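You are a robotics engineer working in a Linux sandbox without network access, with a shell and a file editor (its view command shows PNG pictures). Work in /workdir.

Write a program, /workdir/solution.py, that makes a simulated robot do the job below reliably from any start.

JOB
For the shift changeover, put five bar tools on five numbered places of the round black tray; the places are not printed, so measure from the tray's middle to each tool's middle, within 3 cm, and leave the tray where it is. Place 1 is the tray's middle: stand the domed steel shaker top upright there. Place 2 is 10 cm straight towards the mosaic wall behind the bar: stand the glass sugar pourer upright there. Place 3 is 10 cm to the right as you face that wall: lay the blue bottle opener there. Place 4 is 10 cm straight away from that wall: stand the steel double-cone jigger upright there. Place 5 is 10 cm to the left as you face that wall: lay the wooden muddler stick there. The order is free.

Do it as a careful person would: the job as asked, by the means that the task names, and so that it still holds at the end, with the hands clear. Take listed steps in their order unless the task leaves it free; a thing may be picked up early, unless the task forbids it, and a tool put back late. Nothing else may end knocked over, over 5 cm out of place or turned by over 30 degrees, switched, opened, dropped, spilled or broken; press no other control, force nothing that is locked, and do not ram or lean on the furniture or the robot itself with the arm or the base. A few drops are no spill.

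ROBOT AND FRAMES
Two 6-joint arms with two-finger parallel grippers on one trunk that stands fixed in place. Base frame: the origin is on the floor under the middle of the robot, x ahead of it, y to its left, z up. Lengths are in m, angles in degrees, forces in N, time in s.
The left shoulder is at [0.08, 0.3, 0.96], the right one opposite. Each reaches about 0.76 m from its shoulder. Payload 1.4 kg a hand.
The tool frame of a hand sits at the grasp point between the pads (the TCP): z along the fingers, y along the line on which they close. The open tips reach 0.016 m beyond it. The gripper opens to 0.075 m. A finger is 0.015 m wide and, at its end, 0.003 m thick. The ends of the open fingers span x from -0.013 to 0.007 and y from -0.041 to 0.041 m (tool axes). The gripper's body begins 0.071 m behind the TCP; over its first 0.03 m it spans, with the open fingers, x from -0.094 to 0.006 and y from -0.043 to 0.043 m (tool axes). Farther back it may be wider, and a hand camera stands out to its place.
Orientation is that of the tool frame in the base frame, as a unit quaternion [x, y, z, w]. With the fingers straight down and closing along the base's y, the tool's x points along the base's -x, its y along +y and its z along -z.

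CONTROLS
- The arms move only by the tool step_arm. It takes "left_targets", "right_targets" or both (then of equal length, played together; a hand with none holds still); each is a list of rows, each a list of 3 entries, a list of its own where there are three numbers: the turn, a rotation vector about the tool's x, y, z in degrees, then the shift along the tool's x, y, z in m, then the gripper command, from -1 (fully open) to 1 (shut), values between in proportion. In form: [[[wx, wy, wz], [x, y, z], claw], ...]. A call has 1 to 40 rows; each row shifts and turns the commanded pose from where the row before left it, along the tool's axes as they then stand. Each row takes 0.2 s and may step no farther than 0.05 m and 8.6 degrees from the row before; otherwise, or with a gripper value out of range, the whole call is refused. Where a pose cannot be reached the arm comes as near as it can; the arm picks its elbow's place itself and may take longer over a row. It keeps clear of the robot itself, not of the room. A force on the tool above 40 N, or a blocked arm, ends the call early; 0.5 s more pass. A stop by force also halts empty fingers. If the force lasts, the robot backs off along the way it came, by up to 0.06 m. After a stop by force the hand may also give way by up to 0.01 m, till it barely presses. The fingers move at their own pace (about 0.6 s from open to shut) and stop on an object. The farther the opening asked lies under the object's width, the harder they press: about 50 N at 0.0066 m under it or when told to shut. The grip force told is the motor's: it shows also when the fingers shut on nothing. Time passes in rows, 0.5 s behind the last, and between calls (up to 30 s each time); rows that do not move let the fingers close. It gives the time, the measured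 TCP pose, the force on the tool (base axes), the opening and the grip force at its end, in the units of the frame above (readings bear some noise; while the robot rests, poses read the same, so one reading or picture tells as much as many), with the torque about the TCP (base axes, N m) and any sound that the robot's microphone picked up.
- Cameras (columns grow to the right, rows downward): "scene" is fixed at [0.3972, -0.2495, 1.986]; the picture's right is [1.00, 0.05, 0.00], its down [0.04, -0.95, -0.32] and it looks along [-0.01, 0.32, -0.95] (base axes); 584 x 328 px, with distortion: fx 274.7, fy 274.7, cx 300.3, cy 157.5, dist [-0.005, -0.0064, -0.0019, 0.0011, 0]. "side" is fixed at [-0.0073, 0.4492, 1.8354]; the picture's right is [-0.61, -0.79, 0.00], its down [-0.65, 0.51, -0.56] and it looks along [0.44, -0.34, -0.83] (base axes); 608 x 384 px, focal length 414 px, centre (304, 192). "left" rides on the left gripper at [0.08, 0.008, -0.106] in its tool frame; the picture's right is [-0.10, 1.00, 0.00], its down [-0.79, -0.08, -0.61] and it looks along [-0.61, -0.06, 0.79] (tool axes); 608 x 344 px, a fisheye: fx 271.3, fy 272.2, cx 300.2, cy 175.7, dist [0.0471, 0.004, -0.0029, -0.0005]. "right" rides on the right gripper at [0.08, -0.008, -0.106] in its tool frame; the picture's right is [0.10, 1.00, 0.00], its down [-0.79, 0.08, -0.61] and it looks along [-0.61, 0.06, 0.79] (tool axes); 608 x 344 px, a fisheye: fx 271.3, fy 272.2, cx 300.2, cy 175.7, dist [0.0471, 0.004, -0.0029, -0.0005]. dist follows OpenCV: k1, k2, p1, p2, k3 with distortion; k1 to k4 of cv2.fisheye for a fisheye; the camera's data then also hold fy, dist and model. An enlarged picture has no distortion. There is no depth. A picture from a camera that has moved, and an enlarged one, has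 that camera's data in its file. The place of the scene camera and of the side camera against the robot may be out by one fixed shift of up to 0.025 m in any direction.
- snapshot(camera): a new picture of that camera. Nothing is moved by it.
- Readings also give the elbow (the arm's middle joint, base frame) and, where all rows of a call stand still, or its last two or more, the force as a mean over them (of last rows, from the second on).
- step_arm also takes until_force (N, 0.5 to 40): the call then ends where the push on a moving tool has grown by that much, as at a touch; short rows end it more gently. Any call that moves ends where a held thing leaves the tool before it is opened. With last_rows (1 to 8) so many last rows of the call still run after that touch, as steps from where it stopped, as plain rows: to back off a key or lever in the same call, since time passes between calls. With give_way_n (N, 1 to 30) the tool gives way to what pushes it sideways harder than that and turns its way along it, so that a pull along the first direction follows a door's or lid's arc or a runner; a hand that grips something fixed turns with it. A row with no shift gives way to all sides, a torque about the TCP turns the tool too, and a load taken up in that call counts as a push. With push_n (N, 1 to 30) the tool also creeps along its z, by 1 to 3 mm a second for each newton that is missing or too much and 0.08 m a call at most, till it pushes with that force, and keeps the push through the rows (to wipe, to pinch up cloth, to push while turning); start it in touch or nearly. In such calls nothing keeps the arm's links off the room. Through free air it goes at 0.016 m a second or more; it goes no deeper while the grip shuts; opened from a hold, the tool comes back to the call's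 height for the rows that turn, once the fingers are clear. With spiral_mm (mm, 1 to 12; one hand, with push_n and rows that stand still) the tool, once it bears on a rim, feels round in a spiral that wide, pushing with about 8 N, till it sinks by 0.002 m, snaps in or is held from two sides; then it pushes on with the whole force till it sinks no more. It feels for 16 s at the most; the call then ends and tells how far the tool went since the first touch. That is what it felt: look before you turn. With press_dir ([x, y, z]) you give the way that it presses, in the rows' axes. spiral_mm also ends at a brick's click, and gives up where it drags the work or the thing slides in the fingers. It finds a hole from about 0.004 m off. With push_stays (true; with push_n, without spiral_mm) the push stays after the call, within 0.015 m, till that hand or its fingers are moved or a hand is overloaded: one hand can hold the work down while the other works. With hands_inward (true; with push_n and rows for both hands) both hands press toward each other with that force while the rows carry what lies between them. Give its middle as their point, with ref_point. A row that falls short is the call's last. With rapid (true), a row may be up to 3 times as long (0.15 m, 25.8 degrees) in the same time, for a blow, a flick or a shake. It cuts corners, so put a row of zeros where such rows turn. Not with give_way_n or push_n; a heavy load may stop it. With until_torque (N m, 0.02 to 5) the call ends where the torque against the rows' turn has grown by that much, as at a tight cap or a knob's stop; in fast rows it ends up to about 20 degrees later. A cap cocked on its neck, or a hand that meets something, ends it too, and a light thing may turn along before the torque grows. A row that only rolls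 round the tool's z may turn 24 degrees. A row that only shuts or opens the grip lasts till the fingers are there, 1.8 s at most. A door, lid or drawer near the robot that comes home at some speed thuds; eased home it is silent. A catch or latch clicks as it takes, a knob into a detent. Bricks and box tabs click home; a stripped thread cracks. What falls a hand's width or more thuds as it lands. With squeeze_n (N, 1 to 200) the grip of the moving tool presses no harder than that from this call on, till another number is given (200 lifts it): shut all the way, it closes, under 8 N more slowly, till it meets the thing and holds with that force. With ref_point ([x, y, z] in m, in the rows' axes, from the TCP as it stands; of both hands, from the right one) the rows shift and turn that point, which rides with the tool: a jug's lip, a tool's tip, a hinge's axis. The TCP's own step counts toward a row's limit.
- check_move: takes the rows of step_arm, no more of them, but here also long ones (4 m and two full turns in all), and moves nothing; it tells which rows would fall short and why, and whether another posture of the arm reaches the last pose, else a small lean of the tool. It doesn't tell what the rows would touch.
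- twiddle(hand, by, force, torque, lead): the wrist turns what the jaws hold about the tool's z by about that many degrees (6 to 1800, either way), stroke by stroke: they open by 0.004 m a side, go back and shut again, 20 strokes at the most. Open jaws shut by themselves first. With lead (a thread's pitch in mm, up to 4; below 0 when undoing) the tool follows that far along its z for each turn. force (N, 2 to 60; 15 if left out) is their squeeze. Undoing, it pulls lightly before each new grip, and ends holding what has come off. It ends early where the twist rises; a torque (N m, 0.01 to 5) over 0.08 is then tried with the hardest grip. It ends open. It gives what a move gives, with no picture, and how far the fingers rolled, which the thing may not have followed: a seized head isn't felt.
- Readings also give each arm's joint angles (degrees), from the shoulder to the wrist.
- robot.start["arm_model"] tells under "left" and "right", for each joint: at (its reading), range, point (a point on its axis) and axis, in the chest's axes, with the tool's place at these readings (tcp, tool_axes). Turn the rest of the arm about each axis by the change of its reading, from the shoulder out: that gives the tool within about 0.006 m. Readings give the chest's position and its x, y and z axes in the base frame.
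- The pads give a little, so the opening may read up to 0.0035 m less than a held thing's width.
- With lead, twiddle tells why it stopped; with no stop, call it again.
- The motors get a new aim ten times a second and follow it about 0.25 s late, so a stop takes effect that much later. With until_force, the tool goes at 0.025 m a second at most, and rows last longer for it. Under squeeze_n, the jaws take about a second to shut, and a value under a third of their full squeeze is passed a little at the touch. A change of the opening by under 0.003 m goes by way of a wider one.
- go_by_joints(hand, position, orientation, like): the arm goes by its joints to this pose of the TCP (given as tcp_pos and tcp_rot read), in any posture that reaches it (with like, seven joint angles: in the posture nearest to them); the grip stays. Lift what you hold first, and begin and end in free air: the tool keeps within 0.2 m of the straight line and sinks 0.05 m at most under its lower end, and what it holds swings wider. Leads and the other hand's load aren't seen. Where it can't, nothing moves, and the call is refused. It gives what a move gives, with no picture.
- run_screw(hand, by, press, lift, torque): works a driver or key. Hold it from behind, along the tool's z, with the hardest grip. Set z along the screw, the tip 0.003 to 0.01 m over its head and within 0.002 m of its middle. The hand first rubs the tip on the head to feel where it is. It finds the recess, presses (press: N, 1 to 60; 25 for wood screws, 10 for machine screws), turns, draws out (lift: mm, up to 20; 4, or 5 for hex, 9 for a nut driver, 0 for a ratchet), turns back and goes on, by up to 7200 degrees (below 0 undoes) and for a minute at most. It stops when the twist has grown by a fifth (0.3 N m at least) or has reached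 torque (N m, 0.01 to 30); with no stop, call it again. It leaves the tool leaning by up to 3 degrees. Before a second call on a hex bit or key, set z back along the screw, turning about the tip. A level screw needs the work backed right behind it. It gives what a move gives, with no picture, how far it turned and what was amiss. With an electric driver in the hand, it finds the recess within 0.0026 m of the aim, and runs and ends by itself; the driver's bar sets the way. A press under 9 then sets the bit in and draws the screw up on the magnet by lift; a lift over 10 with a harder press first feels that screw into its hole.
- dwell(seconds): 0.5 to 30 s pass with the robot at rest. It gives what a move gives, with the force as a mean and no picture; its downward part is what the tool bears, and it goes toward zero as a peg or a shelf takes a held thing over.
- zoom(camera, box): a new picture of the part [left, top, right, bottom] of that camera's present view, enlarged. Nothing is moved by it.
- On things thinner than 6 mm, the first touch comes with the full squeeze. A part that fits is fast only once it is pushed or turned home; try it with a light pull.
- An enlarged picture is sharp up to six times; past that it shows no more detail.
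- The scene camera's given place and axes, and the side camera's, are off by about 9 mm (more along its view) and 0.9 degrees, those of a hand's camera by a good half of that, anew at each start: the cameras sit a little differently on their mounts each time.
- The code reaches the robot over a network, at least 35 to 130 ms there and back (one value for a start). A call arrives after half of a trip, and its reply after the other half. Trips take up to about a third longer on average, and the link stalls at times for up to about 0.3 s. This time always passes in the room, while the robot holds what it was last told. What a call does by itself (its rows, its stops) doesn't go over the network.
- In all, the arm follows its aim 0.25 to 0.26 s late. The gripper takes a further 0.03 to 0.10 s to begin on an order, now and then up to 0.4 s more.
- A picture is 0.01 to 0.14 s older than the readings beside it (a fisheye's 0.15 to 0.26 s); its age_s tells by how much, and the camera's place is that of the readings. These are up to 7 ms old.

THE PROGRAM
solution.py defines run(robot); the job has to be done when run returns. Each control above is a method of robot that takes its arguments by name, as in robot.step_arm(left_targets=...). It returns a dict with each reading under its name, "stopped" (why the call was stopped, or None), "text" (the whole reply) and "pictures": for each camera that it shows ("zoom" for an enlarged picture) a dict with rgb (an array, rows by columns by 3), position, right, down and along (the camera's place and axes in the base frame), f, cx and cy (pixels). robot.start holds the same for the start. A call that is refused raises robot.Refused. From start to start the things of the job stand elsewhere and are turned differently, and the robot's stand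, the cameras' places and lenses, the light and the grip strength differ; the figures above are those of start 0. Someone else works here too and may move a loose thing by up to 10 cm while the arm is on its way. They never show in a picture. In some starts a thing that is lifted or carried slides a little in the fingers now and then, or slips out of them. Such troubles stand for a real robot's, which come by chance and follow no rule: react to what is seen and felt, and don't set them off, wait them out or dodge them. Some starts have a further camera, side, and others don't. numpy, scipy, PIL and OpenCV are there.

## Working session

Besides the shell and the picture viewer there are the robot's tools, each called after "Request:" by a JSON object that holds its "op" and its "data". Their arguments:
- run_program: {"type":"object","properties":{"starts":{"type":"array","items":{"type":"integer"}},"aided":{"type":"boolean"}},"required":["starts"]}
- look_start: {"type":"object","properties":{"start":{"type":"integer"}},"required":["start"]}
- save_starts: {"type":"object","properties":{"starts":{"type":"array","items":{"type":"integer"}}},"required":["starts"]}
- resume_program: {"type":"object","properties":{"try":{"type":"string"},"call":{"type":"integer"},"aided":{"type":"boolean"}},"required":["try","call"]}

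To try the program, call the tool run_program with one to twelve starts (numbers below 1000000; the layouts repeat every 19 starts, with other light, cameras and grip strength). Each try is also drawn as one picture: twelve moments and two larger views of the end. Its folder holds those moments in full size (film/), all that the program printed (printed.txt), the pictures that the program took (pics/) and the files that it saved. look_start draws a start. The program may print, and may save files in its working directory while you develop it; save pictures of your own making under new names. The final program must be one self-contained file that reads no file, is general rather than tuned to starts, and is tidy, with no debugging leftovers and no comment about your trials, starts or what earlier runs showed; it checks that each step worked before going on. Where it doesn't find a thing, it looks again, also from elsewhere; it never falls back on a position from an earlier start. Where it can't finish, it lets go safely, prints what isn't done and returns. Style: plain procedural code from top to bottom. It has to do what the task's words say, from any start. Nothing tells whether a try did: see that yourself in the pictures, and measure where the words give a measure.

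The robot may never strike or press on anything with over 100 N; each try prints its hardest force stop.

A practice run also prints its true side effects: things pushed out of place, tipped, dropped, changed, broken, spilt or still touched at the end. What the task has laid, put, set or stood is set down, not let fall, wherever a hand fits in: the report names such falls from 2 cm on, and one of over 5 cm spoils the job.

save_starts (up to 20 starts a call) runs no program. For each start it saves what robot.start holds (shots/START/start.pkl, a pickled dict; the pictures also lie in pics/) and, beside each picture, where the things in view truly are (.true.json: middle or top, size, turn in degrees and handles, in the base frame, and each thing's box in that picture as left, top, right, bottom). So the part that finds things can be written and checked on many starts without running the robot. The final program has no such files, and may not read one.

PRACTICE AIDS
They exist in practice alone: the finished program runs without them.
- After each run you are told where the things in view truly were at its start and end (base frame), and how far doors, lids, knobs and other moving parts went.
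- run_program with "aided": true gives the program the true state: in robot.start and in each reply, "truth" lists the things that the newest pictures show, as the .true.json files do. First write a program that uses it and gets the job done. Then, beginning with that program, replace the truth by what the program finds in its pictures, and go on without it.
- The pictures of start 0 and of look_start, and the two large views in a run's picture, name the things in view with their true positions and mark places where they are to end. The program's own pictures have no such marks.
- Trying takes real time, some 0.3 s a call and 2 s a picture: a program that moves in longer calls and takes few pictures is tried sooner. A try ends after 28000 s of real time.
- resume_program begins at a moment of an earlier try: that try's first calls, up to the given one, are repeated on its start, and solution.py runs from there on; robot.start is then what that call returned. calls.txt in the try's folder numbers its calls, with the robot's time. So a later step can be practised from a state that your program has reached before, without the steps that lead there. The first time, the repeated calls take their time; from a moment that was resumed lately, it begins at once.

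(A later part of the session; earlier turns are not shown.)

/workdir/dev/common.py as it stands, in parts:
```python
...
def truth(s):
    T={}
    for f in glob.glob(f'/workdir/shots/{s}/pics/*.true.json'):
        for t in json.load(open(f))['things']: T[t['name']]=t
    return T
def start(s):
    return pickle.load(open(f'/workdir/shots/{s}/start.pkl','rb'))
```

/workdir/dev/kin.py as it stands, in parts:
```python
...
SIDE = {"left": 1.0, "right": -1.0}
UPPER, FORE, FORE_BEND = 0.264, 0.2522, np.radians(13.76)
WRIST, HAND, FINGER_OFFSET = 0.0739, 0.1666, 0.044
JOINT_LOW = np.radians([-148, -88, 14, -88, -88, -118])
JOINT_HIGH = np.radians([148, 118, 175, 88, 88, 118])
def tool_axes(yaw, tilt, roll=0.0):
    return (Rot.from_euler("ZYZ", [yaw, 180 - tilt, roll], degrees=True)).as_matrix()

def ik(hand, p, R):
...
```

```bash
cd /workdir/runs/004_start3; ls . pics film | head -80 | tr '\n' ' '; head -c 5000 printed.txt | cut -c1-700; python3 -c "
import pickle
L=pickle.load(open('log.pkl','rb'))
for t,r in L:
    if t=='hi bottle opener': print(r['text']); print(r.keys()); break
"; sed -n 28,45p calls.txt | cut -c1-200
```

```text
.: calls.txt film film.png log.pkl pics printed.txt solution.py  film: 00_0s.png 01_6s.png 02_8s.png 03_14s.png 04_14s.png 05_19s.png 06_19s.png 07_24s.png 08_29s.png 09_30s.png 10_35s.png 11_36s.png  pics: 000_left.json 000_left.png 000_right.json 000_right.png 000_scene.json 000_scene.png 000_side.json 000_side.png 009_scene.json 009_scene.png 010_zoom.json 010_zoom.png 011_zoom.json 011_zoom.png 012_zoom.json 012_zoom.png 013_zoom.json 013_zoom.png 014_zoom.json 014_zoom.png 015_zoom.json 015_zoom.png 016_zoom.json 016_zoom.png 017_zoom.json 017_zoom.png 018_zoom.json 018_zoom.png 019_zoom.json 019_zoom.png 020_zoom.json 020_zoom.png 022_right.json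 022_right.png 026_right.json 026_right.png 027_zoom.json 027_zoom.png 028_scene.json 028_scene.png 031_right.json 031_right.png 034_right.json 034_right.png 035_zoom.json 035_zoom.png 036_scene.json 036_scene.png 039_right.json 039_right.png 042_right.json 042_right.png 043_zoom.json 043_zoom.png 044_scene.json 044_scene.png ['Refused', 'start']
[{'name': 'shaker top', 'centre': [0.408, -0.197, 0.946], 'size': [0.086, 0.084, 0.093], 'yaw': -145.0, 'tilt': 0, 'foot_top_z': [0.9, 0.993], 'handles': [[0.408, -0.197, 0.977]]}, {'name': 'round tray', 'centre': [0.513, 0.081, 0.912], 'size': [0.35, 0.35, 0.024], 'yaw': -90.0, 'tilt': 0, 'foot_top_z': [0.9, 0.924]}, {'name': 'sugar pourer', 'centre': [0.649, -0.158, 0.967], 'size': [0.068, 0.068, 0.135], 'yaw': 103.0, 'tilt': 0, 'foot_top_z': [0.9, 1.035]}, {'name': 'bottle opener', 'centre': [0.485, -0.369, 0.912], 'size': [0.14, 0.041, 0.023], 'yaw': 0.0, 'tilt': 0, 'foot_top_z': [0.9, 0.923], 'handles': [[0.454, -0.369, 0.911]]}, {'name': 'jigger', 'centre': [0.464, 0.424, 0.944], 'size
 left t 0.8 err [0.0004 0.0006 0.0008] [ 0.0007 -0.0003  0.1146] None [2.3, -0.6, 1.6] [-0.4, 4.9, 0.0, 87.9, 87.8, 90.4, -0.3] []
 left t 3.0 err [-0.0017 -0.0032  0.0012] [ 0.2792  0.429  -0.1159] None [-1.2, -2.0, -3.3] [-52.7, 3.4, 0.0, 68.1, 83.6, 89.3, -2.7] []
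 right t 3.8 err [ 0.0006 -0.0004  0.0006] [ 0.0003  0.1146 -0.0007] None [1.0, -0.8, 2.0] [-36.2, 1.3, 0.0, 91.7, 86.5, 90.5, -35.9] []
 right t 6.0 err [ 0.      0.0043 -0.0028] [0.5009 0.3668 0.5495] None [-1.7, 3.7, -5.9] [-52.6, 3.4, 0.0, 69.1, 83.1, 88.7, -2.9] []
t: 6.0
left_tcp_pos: [0.2482, 0.5469, 1.1213]
left_tcp_rot: [-0.411, 0.886, 0.095, 0.194]
left_contact_force: [-1.9, -2.0, -2.9]
left_ft_torque: [0.01, 0.03, -0.01]
left_gripper_width: 0.0748
left_finger_force: 0.0
left_joint angles: [-52.7, 3.4, 0.0, 68.1, 83.6, 89.3, -2.7]
left_elbow: [0.0818, 0.3269, 1.2237]
right_tcp_pos: [0.25, -0.5457, 1.1172]
right_tcp_rot: [0.409, 0.888, -0.088, 0.192]
right_contact_force: [-1.7, 3.7, -5.9]
right_ft_torque: [0.03, 0.06, 0.04]
right_gripper_width: 0.0749
right_finger_force: 0.2
right_joint angles: [-52.6, 3.4, 0.0, 69.1, 83.1, 88.7, -2.9]
right_elbow: [0.0794, -0.3301, 1.2236]
right joints allow a turn about the tool's z of: [120.0, -120.0]
chest position: [-0.0001, -0.0, 0.96]
chest axes: [[1.0, 0.0, 0.0], [0.0, 1.0, 0.0], [0.0, 0.0, 1.0]]
null right t 6.8 err [ 0.0001  0.0036 -0.001 ] [0.1459 0.1348 0.4888] None [-1.4, 3.4, -3.3] [-52.6, 3.5, 0.0, 68.7, 83.1, 88.7, -2.9] []
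null right t 7.6 err [ 0.0001  0.0035 -0.001 ] [0.1459 0.1348 0.4888] None [-1.3, 2.7, -3.3] [-52.6, 3.5, 0.0, 68.7, 83.1, 88.7, -2.9] []
null right t 8.3 err [ 0.0001  0.0035 -0.0009] [0.1459 0.1348 0.4888] None [-1.5, 2.6, -2.6] [-52.6, 3.5, 0.0, 68.7, 83.1, 88.7, -2.9] []
taken
shaker top scene [149, 115, 260, 227] {'position': array([ 0.7454, -0.0197,  1.9174]), 'right': array([0.1368, 0.9906, 0.    ]), 'down': array([ 0.9335, -0.1289, -0.3345]), 'along': array([-0.3313,  0.0457, -0.9424]), 'f': 1278.0, 'cx': 571.9, 'cy': 123.8, 'age_s': 0.093, 'rgb': (327, 584, 3)}
shaker top side [170, 123, 266, 220] {'position': array([1.1459, 0.5963, 1.9029]), 'right': array([-0.5707,  0.8212,  0.    ]), 'down': array([ 0.5733,  0.3984, -0.7159]), 'along': array([-0.5879, -0.4086, -0.6982]), 'f': 2088.3, 'cx': 644.5, 'cy': 273.2, 'age_s': 0.096, 'rgb': (384, 608, 3)}
round tray scene [222, 96, 435, 309] {'position': array([ 0.7454, -0.0197,  1.9174]), 'right': array([0.1368, 0.9906, 0.    ]), 'down': array([ 0.9335, -0.1289, -0.3345]), 'along': array([-0.3313,  0.0457, -0.9424]), 'f': 671.9, 'cx': 248.7, 'cy': 94.2, 'age_s': 0.113, 'rgb': (327, 584, 3)}
round tray side [174, 146, 381, 353] {'position': array([1.1459, 0.5963, 1.9029]), 'right': array([-0.5707,  0.8212,  0.    ]), 'down': array([ 0.5733,  0.3984, -0.7159]), 'along': array([-0.5879, -0.4086, -0.6982]), 'f': 978.6, 'cx': 353.2, 'cy': 85.3, 'age_s': 0.115, 'rgb': (384, 608, 3)}
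refused 336 is not a number from 0 to 328
sugar pourer side [108, 172, 217, 282] {'position': array([1.1459, 0.5963, 1.9029]), 'right': array([-0.5707,  0.8212,  0.    ]), 'down': array([ 0.5733,  0.3984, -0.7159]), 'along': array([-0.5879, -0.4086, -0.6982]), 'f': 1841.5, 'cx': 798.0, 'cy': 69.8, 'age_s': 0.115, 'rgb': (384, 608, 3)}
bottle opener scene [80, 161, 191, 272] {'position': array([ 0.7454, -0.0197,  1.9174]), 'right': array([0.1368, 0.9906, 0.    ]), 'down': array([ 0.9335, -0.1289, -0.3345]), 'along': array([-0.3313,  0.0457, -0.9424]), 'f': 1284.8, 'cx': 776.8, 'cy': -10.6, 'age_s': 0.122, 'rgb': (327, 584, 3)}
bottle opener side [108, 126, 201, 219] {'position': array([1.1459, 0.5963, 1.9029]), 'right': array([-0.5707,  0.8212,  0.    ]), 'down': array([ 0.5733,  0.3984, -0.7159]), 'along': array([-0.5879, -0.4086, -0.6982]), 'f': 2178.1, 'cx': 921.3, 'cy': 272.5, 'age_s': 0.101, 'rgb': (384, 608, 3)}
jigger scene [415, 104, 526, 215] {'position': array([ 0.7454, -0.0197,  1.9174]), 'right': array([0.1368, 0.9906, 0.    ]), 'down': array([ 0.9335, -0.1289, -0.3345]), 'alo
t: 21.2
left_tcp_pos: [0.2485, 0.5471, 1.1217]
left_tcp_rot: [-0.411, 0.885, 0.095, 0.195]
left_contact_force: [-2.3, -3.0, -3.1]
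left_ft_torque: [0.04, 0.05, -0.03]
left_gripper_width: 0.0748
left_finger_force: 0.1
left_joint angles: [-52.7, 3.5, 0.0, 68.0, 83.6, 89.3, -2.7]
left_elbow: [0.084, 0.327, 1.2238]
right_tcp_pos: [0.5025, -0.2837, 1.1542]
right_tcp_rot: [-0.003, 0.944, 0.015, 0.33]
right_contact_force: [-5.7, -0.4, -7.1]
right_ft_torque: [-0.04, -0.43, 0.04]
right_gripper_width: 0.0749
right_finger_force: 0.1
right_joint angles: [1.7, 30.1, 0.0, 27.8, 83.6, 89.4, 1.6]
right_elbow: [0.2106, -0.2953, 1.1874]
right hand out of reach, approached as far as the arm can: row 4 (row 4: joint 4 at its end (1 is at the shoulder); short by 0.02 m and 4.0 degrees)
right joints allow a turn about the tool's z of: [120.0, -120.0]
chest position: [-0.0001, -0.0, 0.96]
chest axes: [[1.0, 0.0, 0.0], [0.0, 1.0, 0.0], [0.0, 0.0, 1.0]]
dict_keys(['stopped', 'text', 't', 'left_tcp_pos', 'left_tcp_rot', 'left_contact_force', 'left_ft_torque', 'left_gripper_width', 'left_finger_force', 'left_joint angles', 'left_elbow', 'right_tcp_pos', 'right_tcp_rot', 'right_contact_force', 'right_ft_torque', 'right_gripper_width', 'right_finger_force', 'right_joint angles', 'right_elbow', 'right hand out of reach, approached as far as the arm can', "right joints allow a turn about the tool's z of", 'chest position', 'chest axes', 'truth', 'pictures'])
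28 16.7 s step_arm
29 16.7 s snapshot
30 17.7 s step_arm
31 18.7 s dwell
32 18.8 s snapshot
33 18.8 s zoom
34 18.9 s snapshot
35 19.9 s step_arm
36 21.2 s step_arm
37 21.3 s snapshot
38 22.6 s step_arm
39 23.7 s dwell
40 23.7 s snapshot
41 23.8 s zoom
42 23.9 s snapshot
43 25.3 s step_arm
44 27.1 s step_arm
45 27.2 s snapshot
```

```bash
cd /workdir/runs/004_start3; python3 -c "
import pickle,cv2,numpy as np
L=pickle.load(open('log.pkl','rb'))
def g(im): return (255*(im/255.)**0.6).astype(np.uint8)[:,:,::-1]
z=[cv2.resize(g(r['pictures']['zoom']['rgb']),(584,340)) for t,r in L if t.startswith('zoom')]
z+= [z[0]*0]*(12-len(z))
cv2.imwrite('/workdir/v/a.png',np.vstack([np.hstack(z[i*3:i*3+3]) for i in range(4)]))
z=[cv2.resize(g(list(r['pictures'].values())[0]['rgb']),(608,344)) for t,r in L if r['pictures'] and t.split()[0] in('hi','pre','prezoom')]
cv2.imwrite('/workdir/v/b.png',np.vstack([np.hstack(z[i*3:i*3+3]) for i in range(5)]))
"
```

```text
(no output)
```

View /workdir/v/a.png

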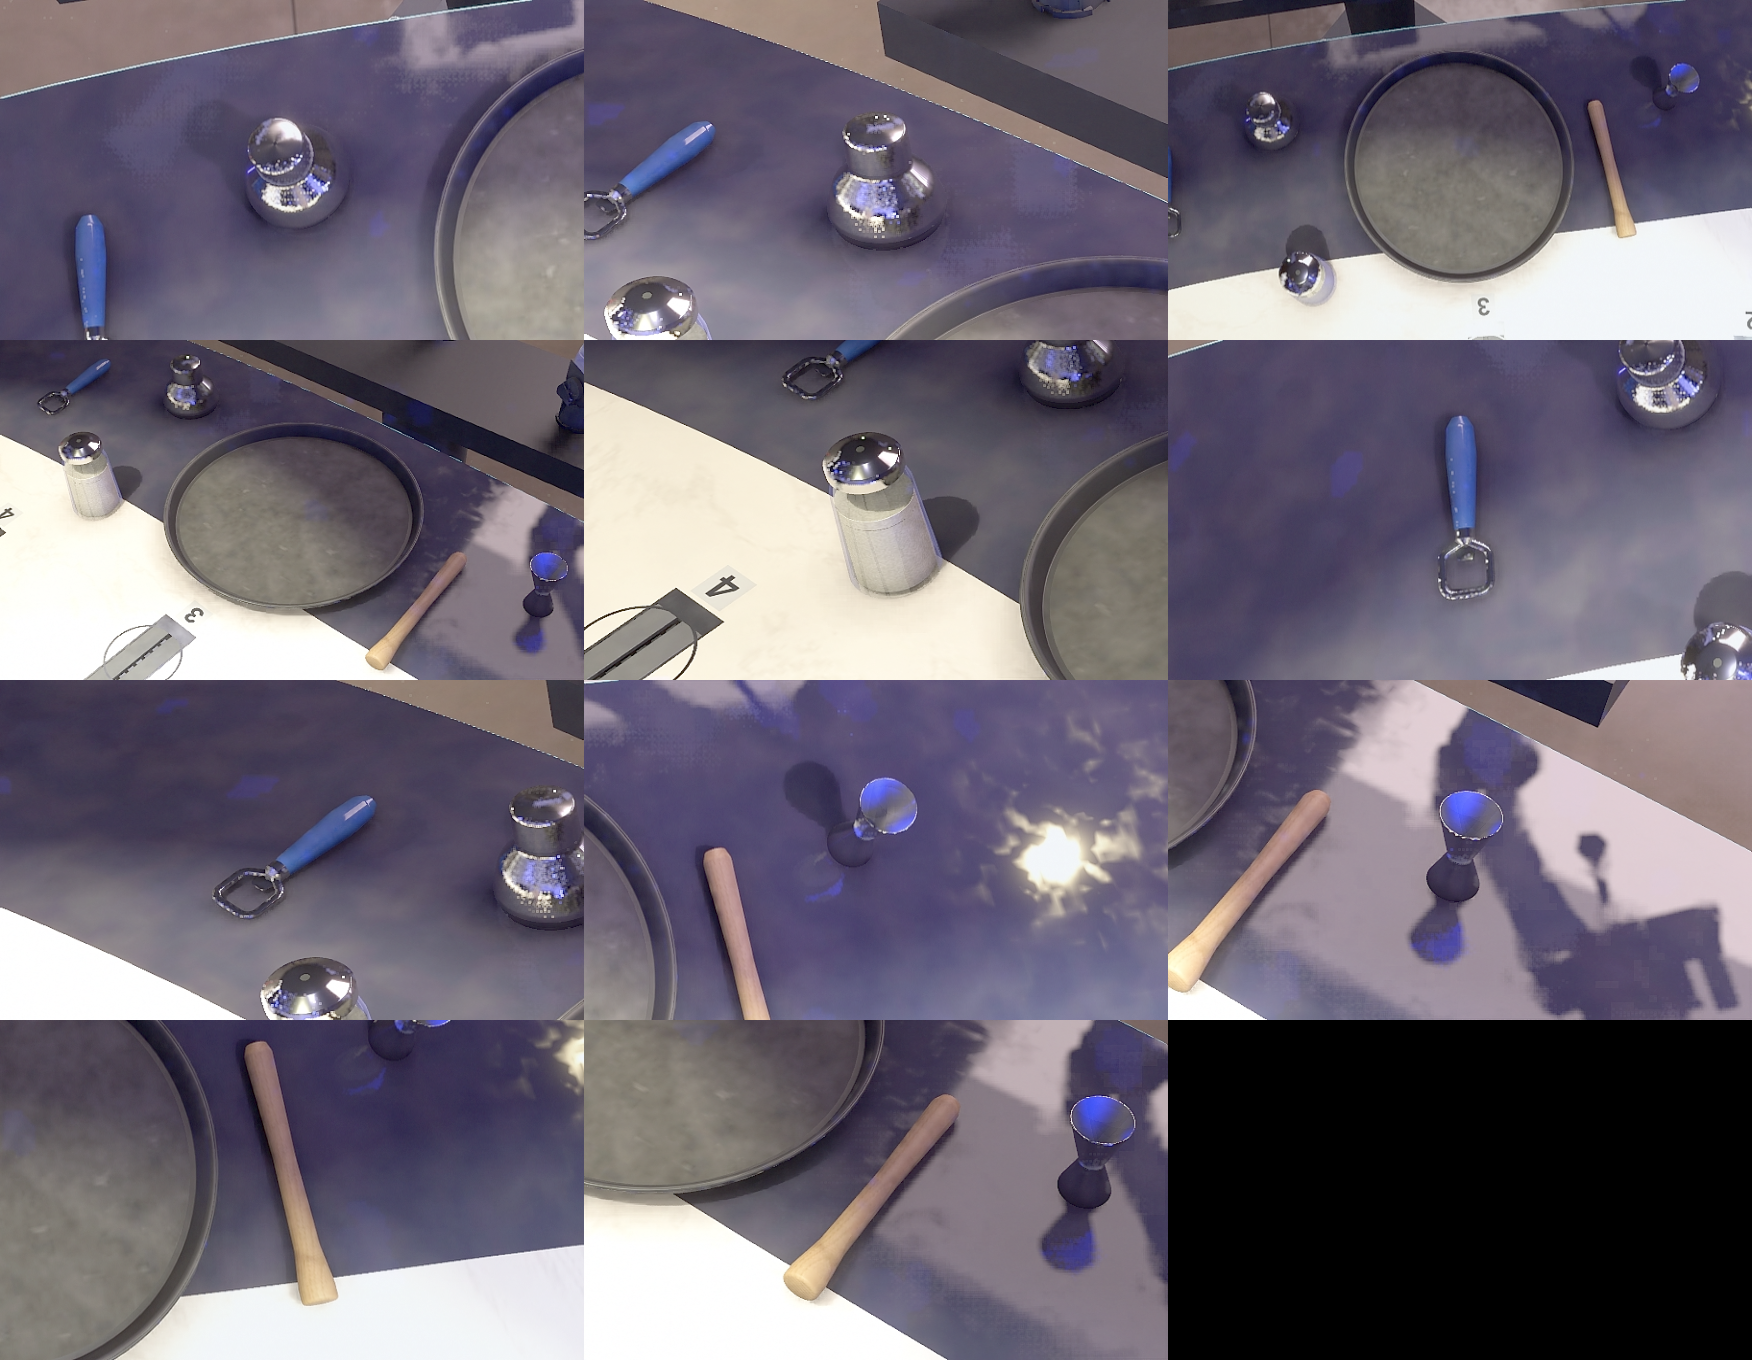

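View /workdir/v/b.png

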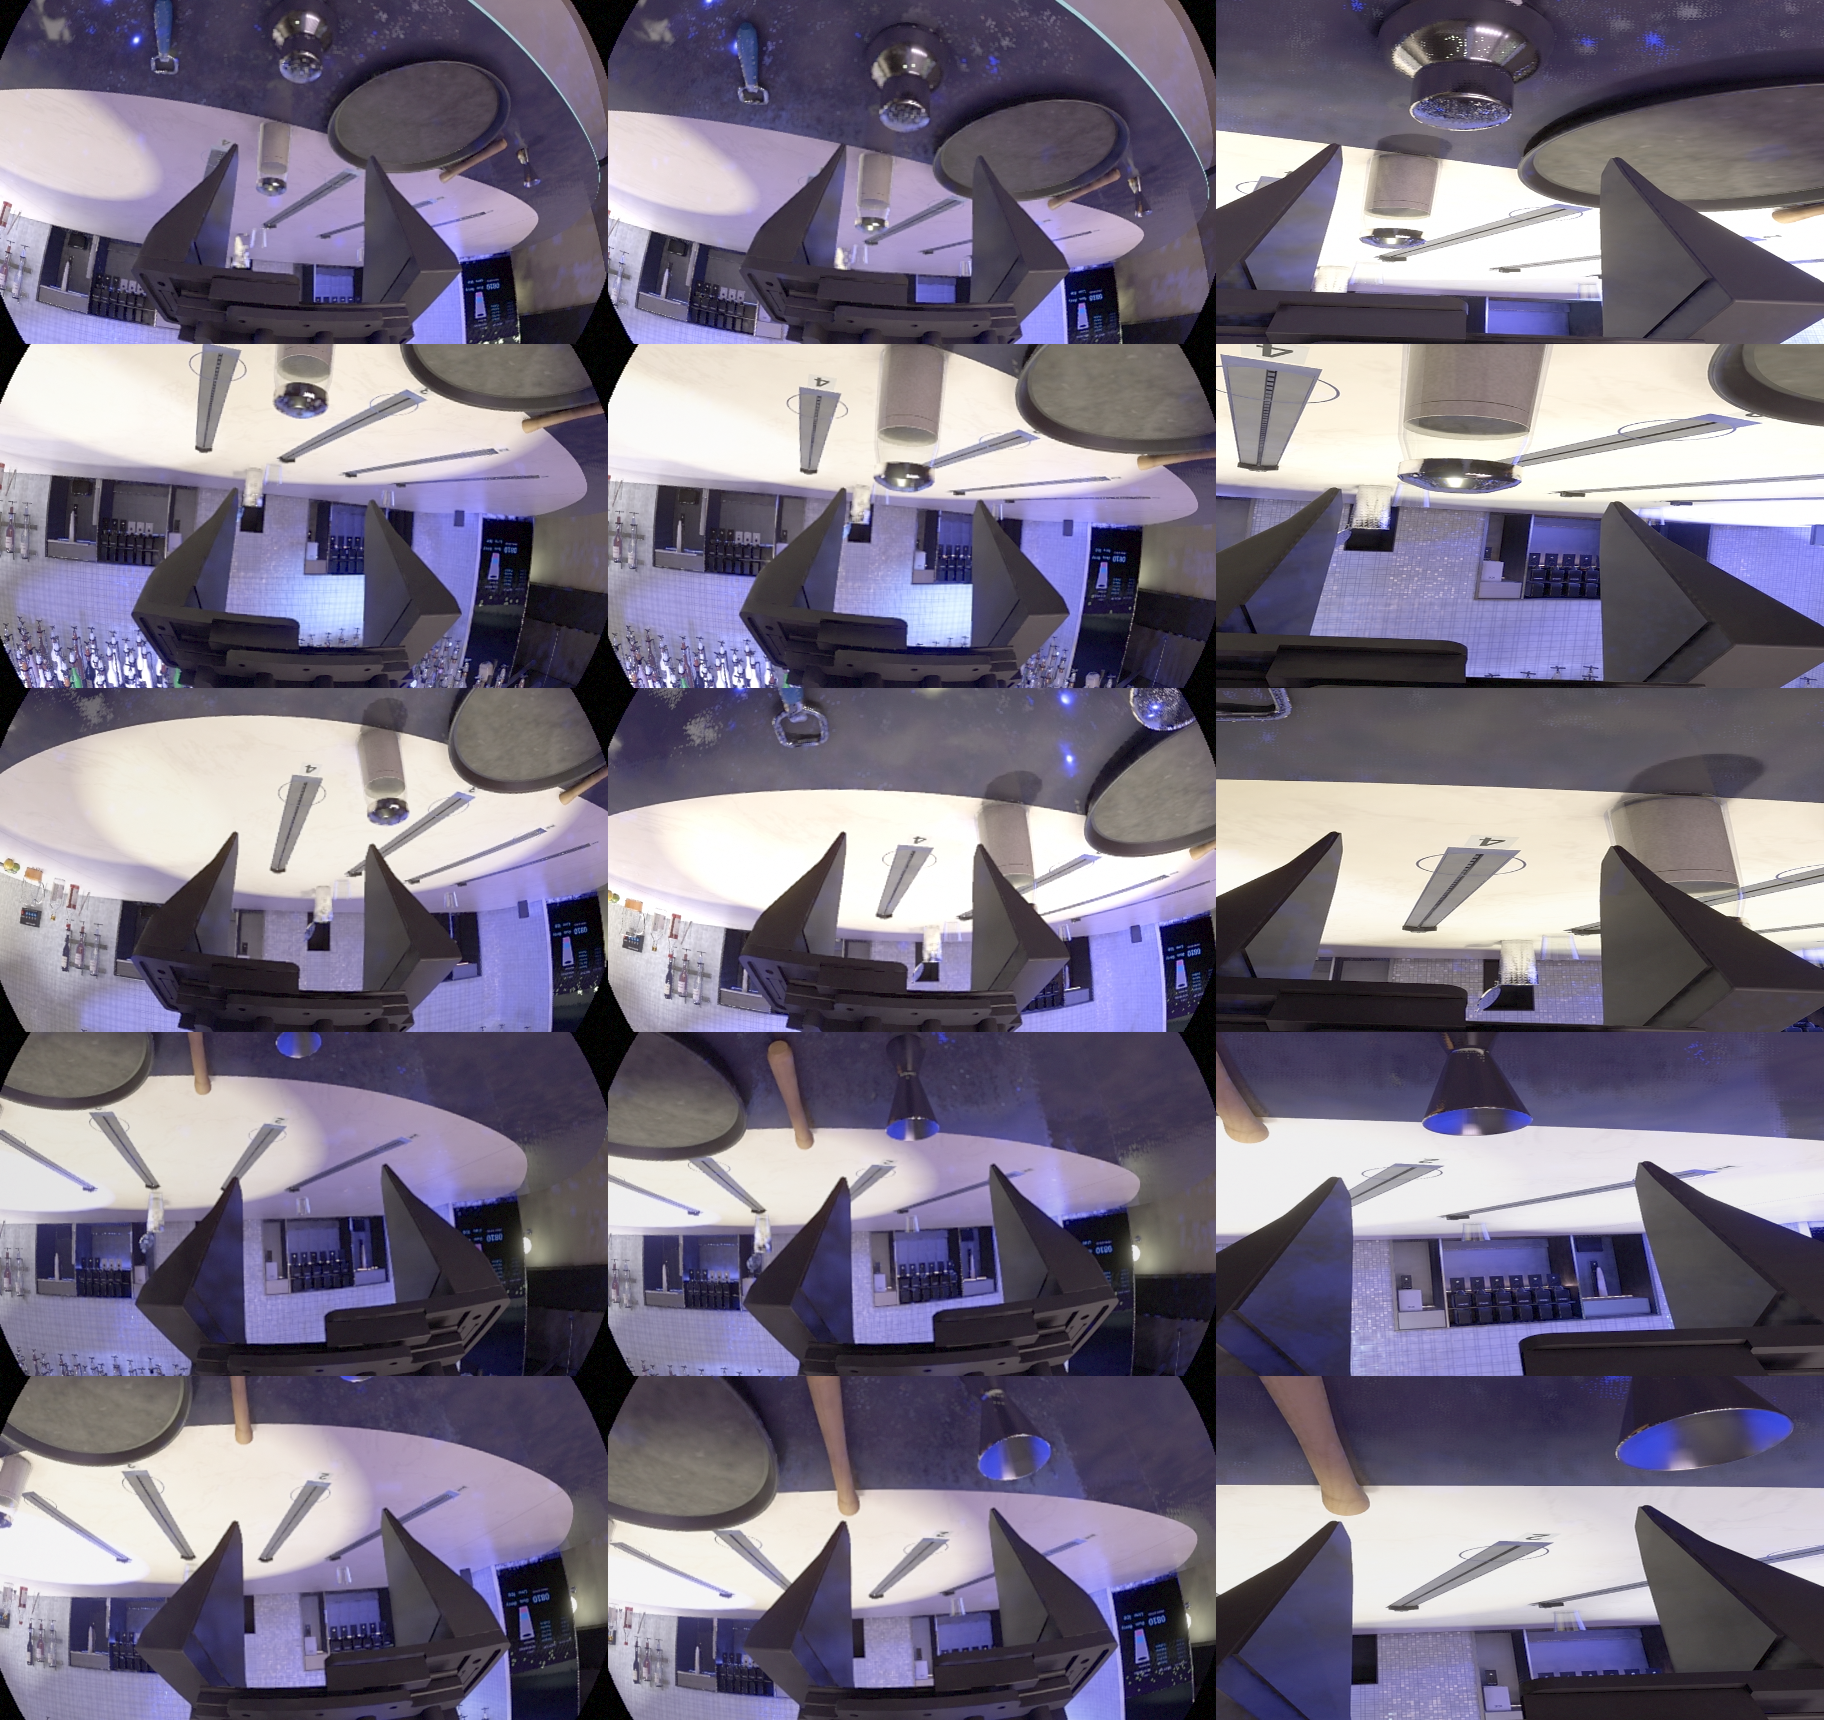

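```bash
cd /workdir; cat >> dev/kin.py <<'EOF'

def fk(hand, q):
    q1, q2, q3, q4, swing, roll = q
    up = np.array([0, 0, 1.0]); out = np.array([np.cos(q1), np.sin(q1), 0]); across = np.array([-out[1], out[0], 0])
    way = lambda a: np.sin(a) * out + np.cos(a) * up
    pitch = q2 + q3 + q4
    w = np.array([0.06, 0.3 * SIDE[hand], 0.96]) + 0.02 * out + UPPER * way(q2) + FORE * way(q2 + q3 - FORE_BEND) + WRIST * way(pitch)
    z = np.cos(swing) * way(pitch) + np.sin(swing) * across
    x0 = way(pitch + np.pi / 2)
    x = np.cos(roll) * x0 + np.sin(roll) * np.cross(z, x0)
    R = np.column_stack([x, np.cross(z, x), z])
    return w + R @ [FINGER_OFFSET, 0, HAND], R
EOF
cat > dev/mv.py <<'EOF'
import pickle
LOG=[]
def pose(r,h): return np.array(r[h+'_tcp_pos']), Rot.from_quat(r[h+'_tcp_rot']).as_matrix()
def ok(h,p,R):
    q,d=ik(h,np.array(p,float),R); return d<0.513 and np.all(q>JOINT_LOW) and np.all(q<JOINT_HIGH)
def rows_of(poses,claw):
    return [[list(Rot.from_matrix(R0.T@R1).as_rotvec(degrees=True)),list(R0.T@(p1-p0)),claw] for (p0,R0),(p1,R1) in zip(poses,poses[1:])]
def path(h,a,b,joint,step=0.04):
    for n in range(1,200):
        if joint:
            qa,qb=ik(h,*a)[0],ik(h,*b)[0]
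            P=[a]+[fk(h,qa+(qb-qa)*i/n) for i in range(1,n)]+[b]
        else:
            rv=Rot.from_matrix(a[1].T@b[1]).as_rotvec()
            P=[(a[0]+(b[0]-a[0])*i/n,a[1]@Rot.from_rotvec(rv*i/n).as_matrix()) for i in range(n+1)]
        rows=rows_of(P,0)
        if all(np.linalg.norm(r[0])<7 and np.linalg.norm(r[1])<step for r in rows): return P
cmd={}
def go(robot,h,p,R,claw=-1,tag='',joint=True,step=0.04,**kw):
    p=np.array(p,float)
    if not ok(h,p,R): print('unreachable',tag,p,np.degrees(ik(h,p,R)[0])); return None
    rows=rows_of(path(h,cmd[h],(p,R),joint,step),claw)
    for i in range(0,len(rows),40):
        r=robot.step_arm(**{h+'_targets':rows[i:i+40]},**kw)
    cmd[h]=(p,R); pm,Rm=pose(r,h)
    if r['stopped']: cmd[h]=(pm,Rm)
    print(tag,h,'t',r['t'],'err',pm-p,np.degrees(Rot.from_matrix(Rm@R.T).as_rotvec()).round(1),r['stopped'],r[h+'_contact_force'],r[h+'_gripper_width'],[k for k in r if 'reach' in k])
    LOG.append((tag,r)); return r
def pic(robot,c,tag):
    r=robot.snapshot(camera=c); LOG.append((tag,r)); return r
def zoom(robot,c,box,tag):
    r=robot.zoom(camera=c,box=box); LOG.append((tag,r)); return r
def park(robot):
    for h in SIDE:
        cmd[h]=pose(robot.start,h); s=SIDE[h]
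        go(robot,h,[cmd[h][0][0],cmd[h][0][1],1.025],cmd[h][1],joint=False)
        go(robot,h,[0.25,0.55*s,1.12],tool_axes(50*s,25))
def heading(h,c): return np.degrees(np.arctan2(c[1]-0.3*SIDE[h],c[0]-0.06))
EOF
cat > dev/explore2.py <<'EOF'
def run(robot):
    np.set_printoptions(precision=4,suppress=True)
    T={t['name']:np.array(t['centre']) for t in robot.start['truth']}
    LOG.append(('start',robot.start))
    park(robot)
    pic(robot,'scene','park')
    for h in SIDE:
        s=SIDE[h]
        yaw=heading(h,T['round tray'])
        for k,(dy,r,z,tilt,dyaw,roll) in enumerate([(0,0.25,1.07,10,0,0),(0,0.35,1.10,25,0,0),(0,0.45,1.10,40,0,0),(0,0.55,1.10,55,0,0),(0,0.35,1.10,25,0,0),(10*s,0.35,1.10,25,-20*s,0),(0,0.35,1.10,25,0,25),(0,0.35,1.10,25,0,-25),(25*s,0.35,1.10,25,0,0),(0,0.35,1.10,25,0,0)]):
            a=np.radians(yaw+dy)
            p=[0.06+r*np.cos(a),0.3*s+r*np.sin(a),z]
            if go(robot,h,p,tool_axes(yaw+dy+dyaw,tilt,roll),tag='mv'):
                robot.dwell(seconds=0.5); pic(robot,h,f'cal {h} {k}')
        for n in (['jigger'] if h=='left' else ['shaker top','sugar pourer']):
            c=T[n]; yaw=heading(h,c)-(12 if n=='sugar pourer' else 0); a=np.radians(yaw); R=tool_axes(yaw,52)
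            p=c-0.10*np.array([np.cos(a),np.sin(a),0])
            go(robot,h,[p[0],p[1],1.08],R,tag='mv')
            if go(robot,h,[p[0],p[1],0.965 if n!='sugar pourer' else 0.99],R,tag='mv',joint=False):
                robot.dwell(seconds=0.5); pic(robot,h,'side '+n); zoom(robot,h,[200,90,400,270],'sidezoom '+n)
                go(robot,h,[p[0],p[1],1.08],R,tag='mv',joint=False)
        go(robot,h,[0.25,0.55*s,1.12],tool_axes(50*s,25))
    pickle.dump(LOG,open('log.pkl','wb'))
EOF
cd dev; cat kin.py mv.py explore2.py > ../solution.py; python3 -c "
from kin import *
q=np.array([.3,.2,1.2,.7,.4,-.5]);print(ik('left',*fk('left',q)))"
```

```text
(array([ 0.3,  0.2,  1.2,  0.7,  0.4, -0.5]), np.float64(0.45791793766397987))
```

Request:
{"op": "run_program", "data": {"starts": [11,14,6], "aided": true}}

```text
start 11: the program ran to its end; ended at 77 s after 77 calls; force stops 0; side effects: none; picture: runs/005_start11/film.png
truly, at the start (base frame, m): shaker top middle [0.62, -0.224, 0.946], turned -67.0 degrees; round tray middle [0.623, 0.049, 0.912], turned -90.0 degrees; sugar pourer middle [0.803, -0.208, 0.967], turned -176.0 degrees; bottle opener middle [0.742, -0.368, 0.912], turned 0.0 degrees; jigger middle [0.704, 0.514, 0.944], turned 105.0 degrees; muddler middle [0.635, 0.341, 0.914], turned 0.0 degrees
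truly, at the end (base frame, m): shaker top middle [0.62, -0.224, 0.946], turned -67.0 degrees; round tray middle [0.623, 0.049, 0.912], turned -90.0 degrees; sugar pourer middle [0.803, -0.208, 0.967], turned -176.0 degrees; bottle opener middle [0.742, -0.368, 0.912], turned 0.0 degrees; jigger middle [0.704, 0.514, 0.944], turned 105.0 degrees; muddler middle [0.635, 0.341, 0.914], turned 0.0 degrees
4  0.0012  0.0003] [-0.2  0.3  0.2] None [-3.8, 1.7, -1.3] 0.0753 []
mv left t 18.2 err [ 0.0039 -0.0018 -0.0008] [-0.  -0.2 -0.1] None [6.2, -1.3, 5.4] 0.0753 []
mv left t 20.3 err [0.0001 0.001  0.0021] [ 0.3 -0.2  0.7] None [-3.0, 0.0, -2.7] 0.0753 []
mv left t 22.7 err [ 0.0006 -0.0002 -0.0028] [0.1 0.8 0.1] None [3.3, -1.5, 3.8] 0.0753 []
mv left t 26.0 err [ 0.0006  0.0005 -0.002 ] [ 0.5  0.2 -0.1] None [-0.2, -1.1, -0.2] 0.0753 []
mv left t 28.5 err [-0.0029 -0.0015 -0.0023] [-0.4  0.6  0.2] None [-0.9, -0.6, -0.9] 0.0753 []
mv left t 31.0 err [ 0.0003 -0.0011 -0.0008] [-0.4  0.2  0.2] None [2.7, -1.3, 2.5] 0.0753 []
mv left t 35.1 err [-0.0028 -0.0006  0.0054] [0.3 0.1 0.2] None [-11.0, -4.4, -6.6] 0.0753 []
mv left t 36.2 err [ 0.0013  0.0026 -0.0033] [0.  0.6 0.3] None [6.5, 2.5, 1.3] 0.0753 []
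mv left t 38.6 err [0.0001 0.0012 0.0077] [ 0.6 -0.9  0.2] None [-11.9, -3.8, -7.1] 0.0753 []
 left t 41.4 err [0.0019 0.0005 0.0003] [ 0.5 -0.2  0.6] None [3.1, 2.6, 2.0] 0.0753 []
mv right t 44.4 err [ 0.0026  0.0016 -0.0027] [0.3 0.3 0.1] None [1.9, 0.1, 1.8] 0.075 []
mv right t 46.8 err [-0.0014 -0.0037 -0.0019] [ 0.1  0.3 -0.1] None [-5.9, -2.0, -5.9] 0.075 []
mv right t 49.0 err [-0.0023 -0.0031  0.0011] [ 0.1  0.  -0.1] None [-6.5, -3.6, -6.6] 0.075 []
mv right t 51.3 err [-0.0008 -0.0039 -0.0003] [-0.3  0.3 -0.2] None [-9.2, -5.5, -5.3] 0.075 []
mv right t 54.2 err [ 0.0042  0.0013 -0.0022] [ 0.2 -0.1  0.1] None [5.4, 2.8, 5.0] 0.075 []
mv right t 56.2 err [-0.0005 -0.001  -0.0014] [ 0.1 -0.1 -0.3] None [-3.5, -0.1, -4.2] 0.075 []
mv right t 58.9 err [ 0.0019 -0.0009 -0.0018] [-0.2  0.6 -0.1] None [3.4, 0.7, 2.7] 0.075 []
mv right t 62.2 err [ 0.0013  0.0002 -0.0021] [ 0.2  0.4 -0.4] None [0.9, 0.4, -0.9] 0.075 []
mv right t 65.3 err [-0.0007  0.0002  0.0014] [-0.3 -0.1  0.5] None [1.7, 1.0, 3.2] 0.075 []
mv right t 67.8 err [-0.0011  0.0003 -0.0006] [ 0.1  0.3 -0. ] None [4.2, 3.2, 3.9] 0.075 []
mv right t 70.7 err [-0.0001  0.0013 -0.0038] [0.  0.9 0.2] None [3.5, 0.7, 3.5] 0.075 []
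mv right t 71.9 err [0.0021 0.0013 0.0079] [ 0.1 -0.5  0.1] None [0.1, 1.0, 4.1] 0.075 []
mv right t 74.2 err [-0.0001  0.0009 -0.0068] [-0.1  0.9  0.2] None [-2.2, -0.3, -3.2] 0.075 []
unreachable mv [ 0.7034 -0.1994  1.08  ] [ 11.4809  57.2941  13.76    58.1093 -12.8725  10.285 ]
unreachable mv [ 0.7034 -0.1994  0.99  ] [ 11.4809  65.6783  13.76    49.7251 -12.8725  10.285 ]
 right t 77.5 err [ 0.0023  0.0005 -0.0018] [-0.1  0.2 -0.1] None [1.9, -1.9, 2.4] 0.075 []

start 14: the program ran to its end; ended at 84 s after 85 calls; force stops 0; side effects: none; picture: runs/005_start14/film.png
truly, at the start (base frame, m): shaker top middle [0.519, -0.158, 0.946], turned 6.0 degrees; round tray middle [0.52, 0.099, 0.912], turned -90.0 degrees; sugar pourer middle [0.674, -0.17, 0.967], turned -56.0 degrees; bottle opener middle [0.612, -0.313, 0.912], turned 0.0 degrees; jigger middle [0.541, 0.52, 0.944], turned 177.0 degrees; muddler middle [0.646, 0.352, 0.914], turned 0.0 degrees
truly, at the end (base frame, m): shaker top middle [0.519, -0.158, 0.946], turned 6.0 degrees; round tray middle [0.52, 0.099, 0.912], turned -90.0 degrees; sugar pourer middle [0.674, -0.17, 0.967], turned -56.0 degrees; bottle opener middle [0.612, -0.313, 0.912], turned 0.0 degrees; jigger middle [0.541, 0.52, 0.944], turned 177.0 degrees; muddler middle [0.646, 0.352, 0.914], turned 0.0 degrees
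.0024 -0.0009 -0.0023] [ 0.  -0.3 -0.1] None [5.6, -2.5, 5.0] 0.075 []
mv left t 22.2 err [-0.0025  0.0003  0.0015] [-0.2 -0.6  0.2] None [-0.9, -1.3, 0.9] 0.075 []
mv left t 24.5 err [ 0.0004 -0.0005 -0.0019] [-0.3  0.8  0.2] None [2.4, -0.4, 1.0] 0.075 []
mv left t 27.8 err [-0.0012 -0.0009 -0.0012] [ 0.4  0.2 -0.4] None [-1.3, 0.1, -1.0] 0.075 []
mv left t 30.2 err [-0.0033 -0.0027 -0.0016] [-0.3  0.  -0.2] None [-3.9, -1.2, -3.9] 0.075 []
mv left t 32.7 err [0.0004 0.0003 0.0014] [-0.4 -0.2  0.1] None [-1.9, 1.6, -2.1] 0.075 []
mv left t 36.3 err [ 0.0014 -0.0006 -0.0038] [-0.2  0.8 -0.2] None [6.5, 3.6, 4.0] 0.075 []
mv left t 37.5 err [0.0018 0.0017 0.0076] [ 0.4 -0.5 -0.2] None [-0.1, -0.2, 3.0] 0.075 []
mv left t 40.0 err [-0.0003  0.0017 -0.0038] [-0.1  0.3 -0. ] None [-1.6, -1.5, -3.8] 0.075 []
 left t 41.8 err [ 0.0004 -0.0022  0.0005] [ 0.1 -0.1  0.1] None [-0.8, -3.5, -4.8] 0.075 []
mv right t 45.1 err [0.0012 0.0027 0.    ] [0.4 0.1 0.4] None [3.3, 3.4, 4.2] 0.075 []
mv right t 47.7 err [-0.0016 -0.0034  0.0012] [ 0.  -0.   0.1] None [-2.5, -1.3, -2.4] 0.075 []
mv right t 50.0 err [-0.0027 -0.007  -0.001 ] [-0.4 -0.1 -0.2] None [2.1, 2.2, 2.5] 0.075 []
mv right t 52.3 err [-0.0036 -0.0053  0.0035] [-0.2 -0.1 -0. ] None [-0.3, 0.1, 0.4] 0.075 []
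mv right t 55.2 err [0.0028 0.0026 0.0002] [ 0.4 -0.1 -0.1] None [0.6, 1.9, 1.2] 0.075 []
mv right t 57.3 err [ 0.0008 -0.0007  0.0016] [ 0.2 -0.5 -0.2] None [-5.9, -2.1, -6.6] 0.075 []
mv right t 59.9 err [ 0.0004 -0.     -0.0022] [-0.3  0.6  0.4] None [2.7, 0.8, 3.0] 0.075 []
mv right t 63.2 err [-0.0003 -0.0006 -0.0019] [ 0.1  0.7 -0.3] None [1.7, 0.5, 0.4] 0.075 []
mv right t 66.2 err [-0.002  -0.0005  0.0016] [-0.3 -0.4  0.6] None [0.9, -0.1, -0.3] 0.075 []
mv right t 68.9 err [ 0.0006 -0.0021 -0.0028] [-0.3  0.4 -0.1] None [-2.3, -2.2, -5.2] 0.075 []
mv right t 71.7 err [ 0.0009  0.0003 -0.001 ] [-0.4  0.3  0.4] None [5.3, 3.2, 4.5] 0.075 []
mv right t 72.9 err [-0.0002 -0.0002  0.003 ] [-0.2 -0.6  0.2] None [0.3, 0.5, 2.0] 0.075 []
mv right t 75.2 err [ 0.0008 -0.     -0.0044] [-0.3 -0.2  0.2] None [-1.6, 1.0, -2.7] 0.075 []
mv right t 76.6 err [-0.0009 -0.0034  0.0019] [ 0.4 -0.7  0.5] None [-7.0, -2.9, -5.1] 0.075 []
mv right t 77.7 err [ 0.0004 -0.0025 -0.0021] [-0.1  0.4  0.1] None [5.8, 1.1, 1.9] 0.075 []
mv right t 80.0 err [-0.0016 -0.0029  0.0073] [ 0.4 -0.7  0.2] None [-7.0, -3.1, -4.7] 0.075 []
 right t 84.0 err [ 0.0019 -0.0017 -0.0023] [-0.1  0.2  0. ] None [2.2, -2.4, 1.6] 0.075 []

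start 6: the program ran to its end; ended at 90 s after 85 calls; force stops 0; side effects: none; picture: runs/005_start6/film.png
truly, at the start (base frame, m): shaker top middle [0.48, -0.21, 0.946], turned 12.0 degrees; round tray middle [0.549, 0.041, 0.912], turned -90.0 degrees; sugar pourer middle [0.695, -0.248, 0.967], turned -65.0 degrees; bottle opener middle [0.499, -0.439, 0.912], turned 0.0 degrees; jigger middle [0.545, 0.431, 0.944], turned 59.0 degrees; muddler middle [0.572, 0.246, 0.914], turned 0.0 degrees
truly, at the end (base frame, m): shaker top middle [0.481, -0.21, 0.946], turned 13.0 degrees; round tray middle [0.549, 0.041, 0.912], turned -90.0 degrees; sugar pourer middle [0.695, -0.248, 0.967], turned -65.0 degrees; bottle opener middle [0.499, -0.439, 0.912], turned 0.0 degrees; jigger middle [0.545, 0.431, 0.944], turned 59.0 degrees; muddler middle [0.572, 0.246, 0.914], turned 0.0 degrees
 0.2  0.1 -0. ] None [4.4, -1.5, 5.0] 0.075 []
mv left t 24.1 err [ 0.0007  0.0016 -0.0009] [ 0.5 -0.3  0.4] None [-4.0, 0.5, -5.5] 0.075 []
mv left t 26.6 err [ 0.0004 -0.0003 -0.0045] [ 0.1  1.1 -0. ] None [5.5, -3.8, 4.8] 0.075 []
mv left t 30.1 err [-0.0002 -0.0008 -0.0032] [ 0.5  0.4 -0.5] None [1.1, 0.0, 1.3] 0.075 []
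mv left t 32.8 err [-0.0014 -0.0005 -0.0008] [-0.3  0.2 -0.1] None [3.0, -0.5, 3.3] 0.075 []
mv left t 35.6 err [-0.002   0.0007  0.0002] [-0.2  0.  -0. ] None [-3.2, 2.2, -3.0] 0.075 []
mv left t 39.1 err [ 0.001  -0.0001 -0.002 ] [-0.2  0.6  0.1] None [3.4, 0.4, 3.7] 0.075 []
mv left t 40.4 err [ 0.0024 -0.      0.0064] [ 0.1 -0.5 -0. ] None [0.4, -0.9, 4.3] 0.075 []
mv left t 43.0 err [ 0.0007  0.0003 -0.0043] [-0.2  0.4  0.1] None [-0.9, -0.6, -2.9] 0.075 []
 left t 45.1 err [-0.0011  0.001   0.0007] [0.5 0.  0.2] None [0.0, -1.6, -0.9] 0.075 []
mv right t 48.3 err [0.0012 0.0015 0.    ] [ 0.2  0.1 -0.1] None [4.2, 3.2, 3.6] 0.0751 []
mv right t 50.8 err [-0.0014 -0.0016  0.0003] [-0.3 -0.  -0.1] None [-5.2, -3.4, -5.4] 0.0751 []
mv right t 53.3 err [ 0.0002 -0.0002  0.0028] [-0.1 -0.4 -0. ] None [-3.2, -3.1, -2.6] 0.0751 []
mv right t 55.8 err [-0.0017 -0.0014  0.0023] [-0.4 -0.  -0.2] None [1.4, 0.1, 0.1] 0.0751 []
mv right t 59.1 err [ 0.002   0.0017 -0.0009] [ 0.1 -0.   0.2] None [-1.9, -0.3, -2.6] 0.0751 []
mv right t 61.4 err [ 0.0003 -0.0013  0.0008] [-0.1 -0.7 -0.3] None [-6.2, -1.7, -5.4] 0.0751 []
mv right t 64.3 err [ 0.0014  0.0004 -0.0026] [-0.2  0.5  0.5] None [2.7, 0.2, 1.3] 0.0751 []
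mv right t 67.8 err [ 0.0009  0.0013 -0.0023] [-0.1  0.5 -0.6] None [2.3, 2.7, 3.6] 0.0751 []
mv right t 71.1 err [-0.0018 -0.0004  0.0001] [-0.5 -0.2  0.3] None [-5.6, 0.2, -5.7] 0.0751 []
mv right t 73.8 err [ 0.      0.0001 -0.0022] [-0.1  0.3 -0.3] None [-0.2, 0.1, -1.7] 0.0751 []
mv right t 76.9 err [ 0.0002  0.001  -0.0007] [-0.4  0.1 -0. ] None [2.8, 0.9, 4.0] 0.0751 []
mv right t 78.2 err [0.0004 0.0012 0.0058] [-0.1 -0.6 -0. ] None [-0.4, 0.5, 3.4] 0.0751 []
mv right t 80.8 err [-0.0006  0.0015 -0.0017] [-0.1 -0.3  0.2] None [-3.1, -1.1, -4.2] 0.0751 []
mv right t 82.6 err [-0.0037  0.0038  0.0034] [ 0.  -0.6  0.7] None [-10.4, -3.3, -5.1] 0.0751 []
mv right t 83.9 err [-0.0007  0.0019 -0.0076] [-0.5  1.1  0.3] None [6.6, 2.0, 2.5] 0.0751 []
mv right t 86.5 err [-0.0024  0.0011  0.0059] [-0.  -1.   0.2] None [-9.8, -1.4, -4.5] 0.0751 []
 right t 90.4 err [ 0.0009 -0.0015 -0.0011] [-0.   0.2 -0.3] None [4.6, -4.2, 5.1] 0.0751 []
```

```bash
cd /workdir; cat > dev/vis.py <<'EOF'
import cv2, numpy as np
def project(pic, pts):
    d = np.asarray(pts, float) - pic["position"]
    x, y, z = d @ pic["right"], d @ pic["down"], d @ pic["along"]
    if pic.get("model") == "fisheye":
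        r = np.maximum(np.hypot(x, y), 1e-9); t = np.arctan2(r, z); k = pic["dist"]
        s = t * (1 + k[0] * t**2 + k[1] * t**4 + k[2] * t**6 + k[3] * t**8) / r
        x, y = x * s, y * s
    else:
        z = np.maximum(z, 1e-3); x, y = x / z, y / z
        if "dist" in pic:
            k1, k2, p1, p2, k3 = pic["dist"]; r2 = x * x + y * y
            s = 1 + k1 * r2 + k2 * r2**2 + k3 * r2**3
            x, y = x * s + 2 * p1 * x * y + p2 * (r2 + 2 * x * x), y * s + p1 * (r2 + 2 * y * y) + 2 * p2 * x * y
    return np.stack([pic["cx"] + pic["f"] * x, pic["cy"] + pic.get("fy", pic["f"]) * y], -1)
def gam(im,g=0.6): return np.ascontiguousarray((255*(im/255.)**g).astype(np.uint8)[:,:,::-1])
def circle(c,r,z,n=90):
    a=np.linspace(0,2*np.pi,n,endpoint=False); return np.stack([c[0]+r*np.cos(a),c[1]+r*np.sin(a),0*a+z],-1)
def dots(im,uv,col,s=1):
    for u,v in uv.reshape(-1,2):
        if np.isfinite(u) and abs(u)<5000 and abs(v)<5000: cv2.circle(im,(int(round(((u+.5)*s-.5)*16)),int(round(((v+.5)*s-.5)*16))),8,col,-1,cv2.LINE_AA,4)
def grid(ims,n,path,size=None):
    size=size or ims[0].shape[1::-1]
    ims=[cv2.resize(i,size,interpolation=cv2.INTER_AREA) if i.shape[1::-1]!=size else i for i in ims]
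    ims+=[ims[0]*0]*(-len(ims)%n)
    cv2.imwrite(path,np.vstack([np.hstack(ims[i:i+n]) for i in range(0,len(ims),n)]))
def P(r): return list(r['pictures'].values())[0]
EOF
cd dev; python3 -c "
from vis import *; from common import *
ims=[]
for s in [14,6]:
    L=pickle.load(open(f'../runs/005_start{s}/log.pkl','rb'))
    for t,r in L:
        if t.startswith('sidezoom'): ims.append(gam(P(r)['rgb'])[::-1,::-1].copy())
T=truth(14)
L=pickle.load(open(f'../runs/005_start14/log.pkl','rb'))
for t,r in L:
    if t in ['cal left 0','cal left 1','cal left 2','cal right 0','cal right 1','cal right 3']:
        p=P(r); im=gam(p['rgb'])
        dots(im,project(p,circle(T['round tray']['centre'],0.175,0.924)),(0,255,0))
        for n,rr,z in [('shaker top',0.023,0.988),('jigger',0.022,0.988),('sugar pourer',0.03,1.025)]: dots(im,project(p,circle(T[n]['centre'],rr,z,20)),(0,255,0))
        ims.append(im)
grid(ims,3,'../v/a.png',(608,344))
"
```

```text
(no output)
```

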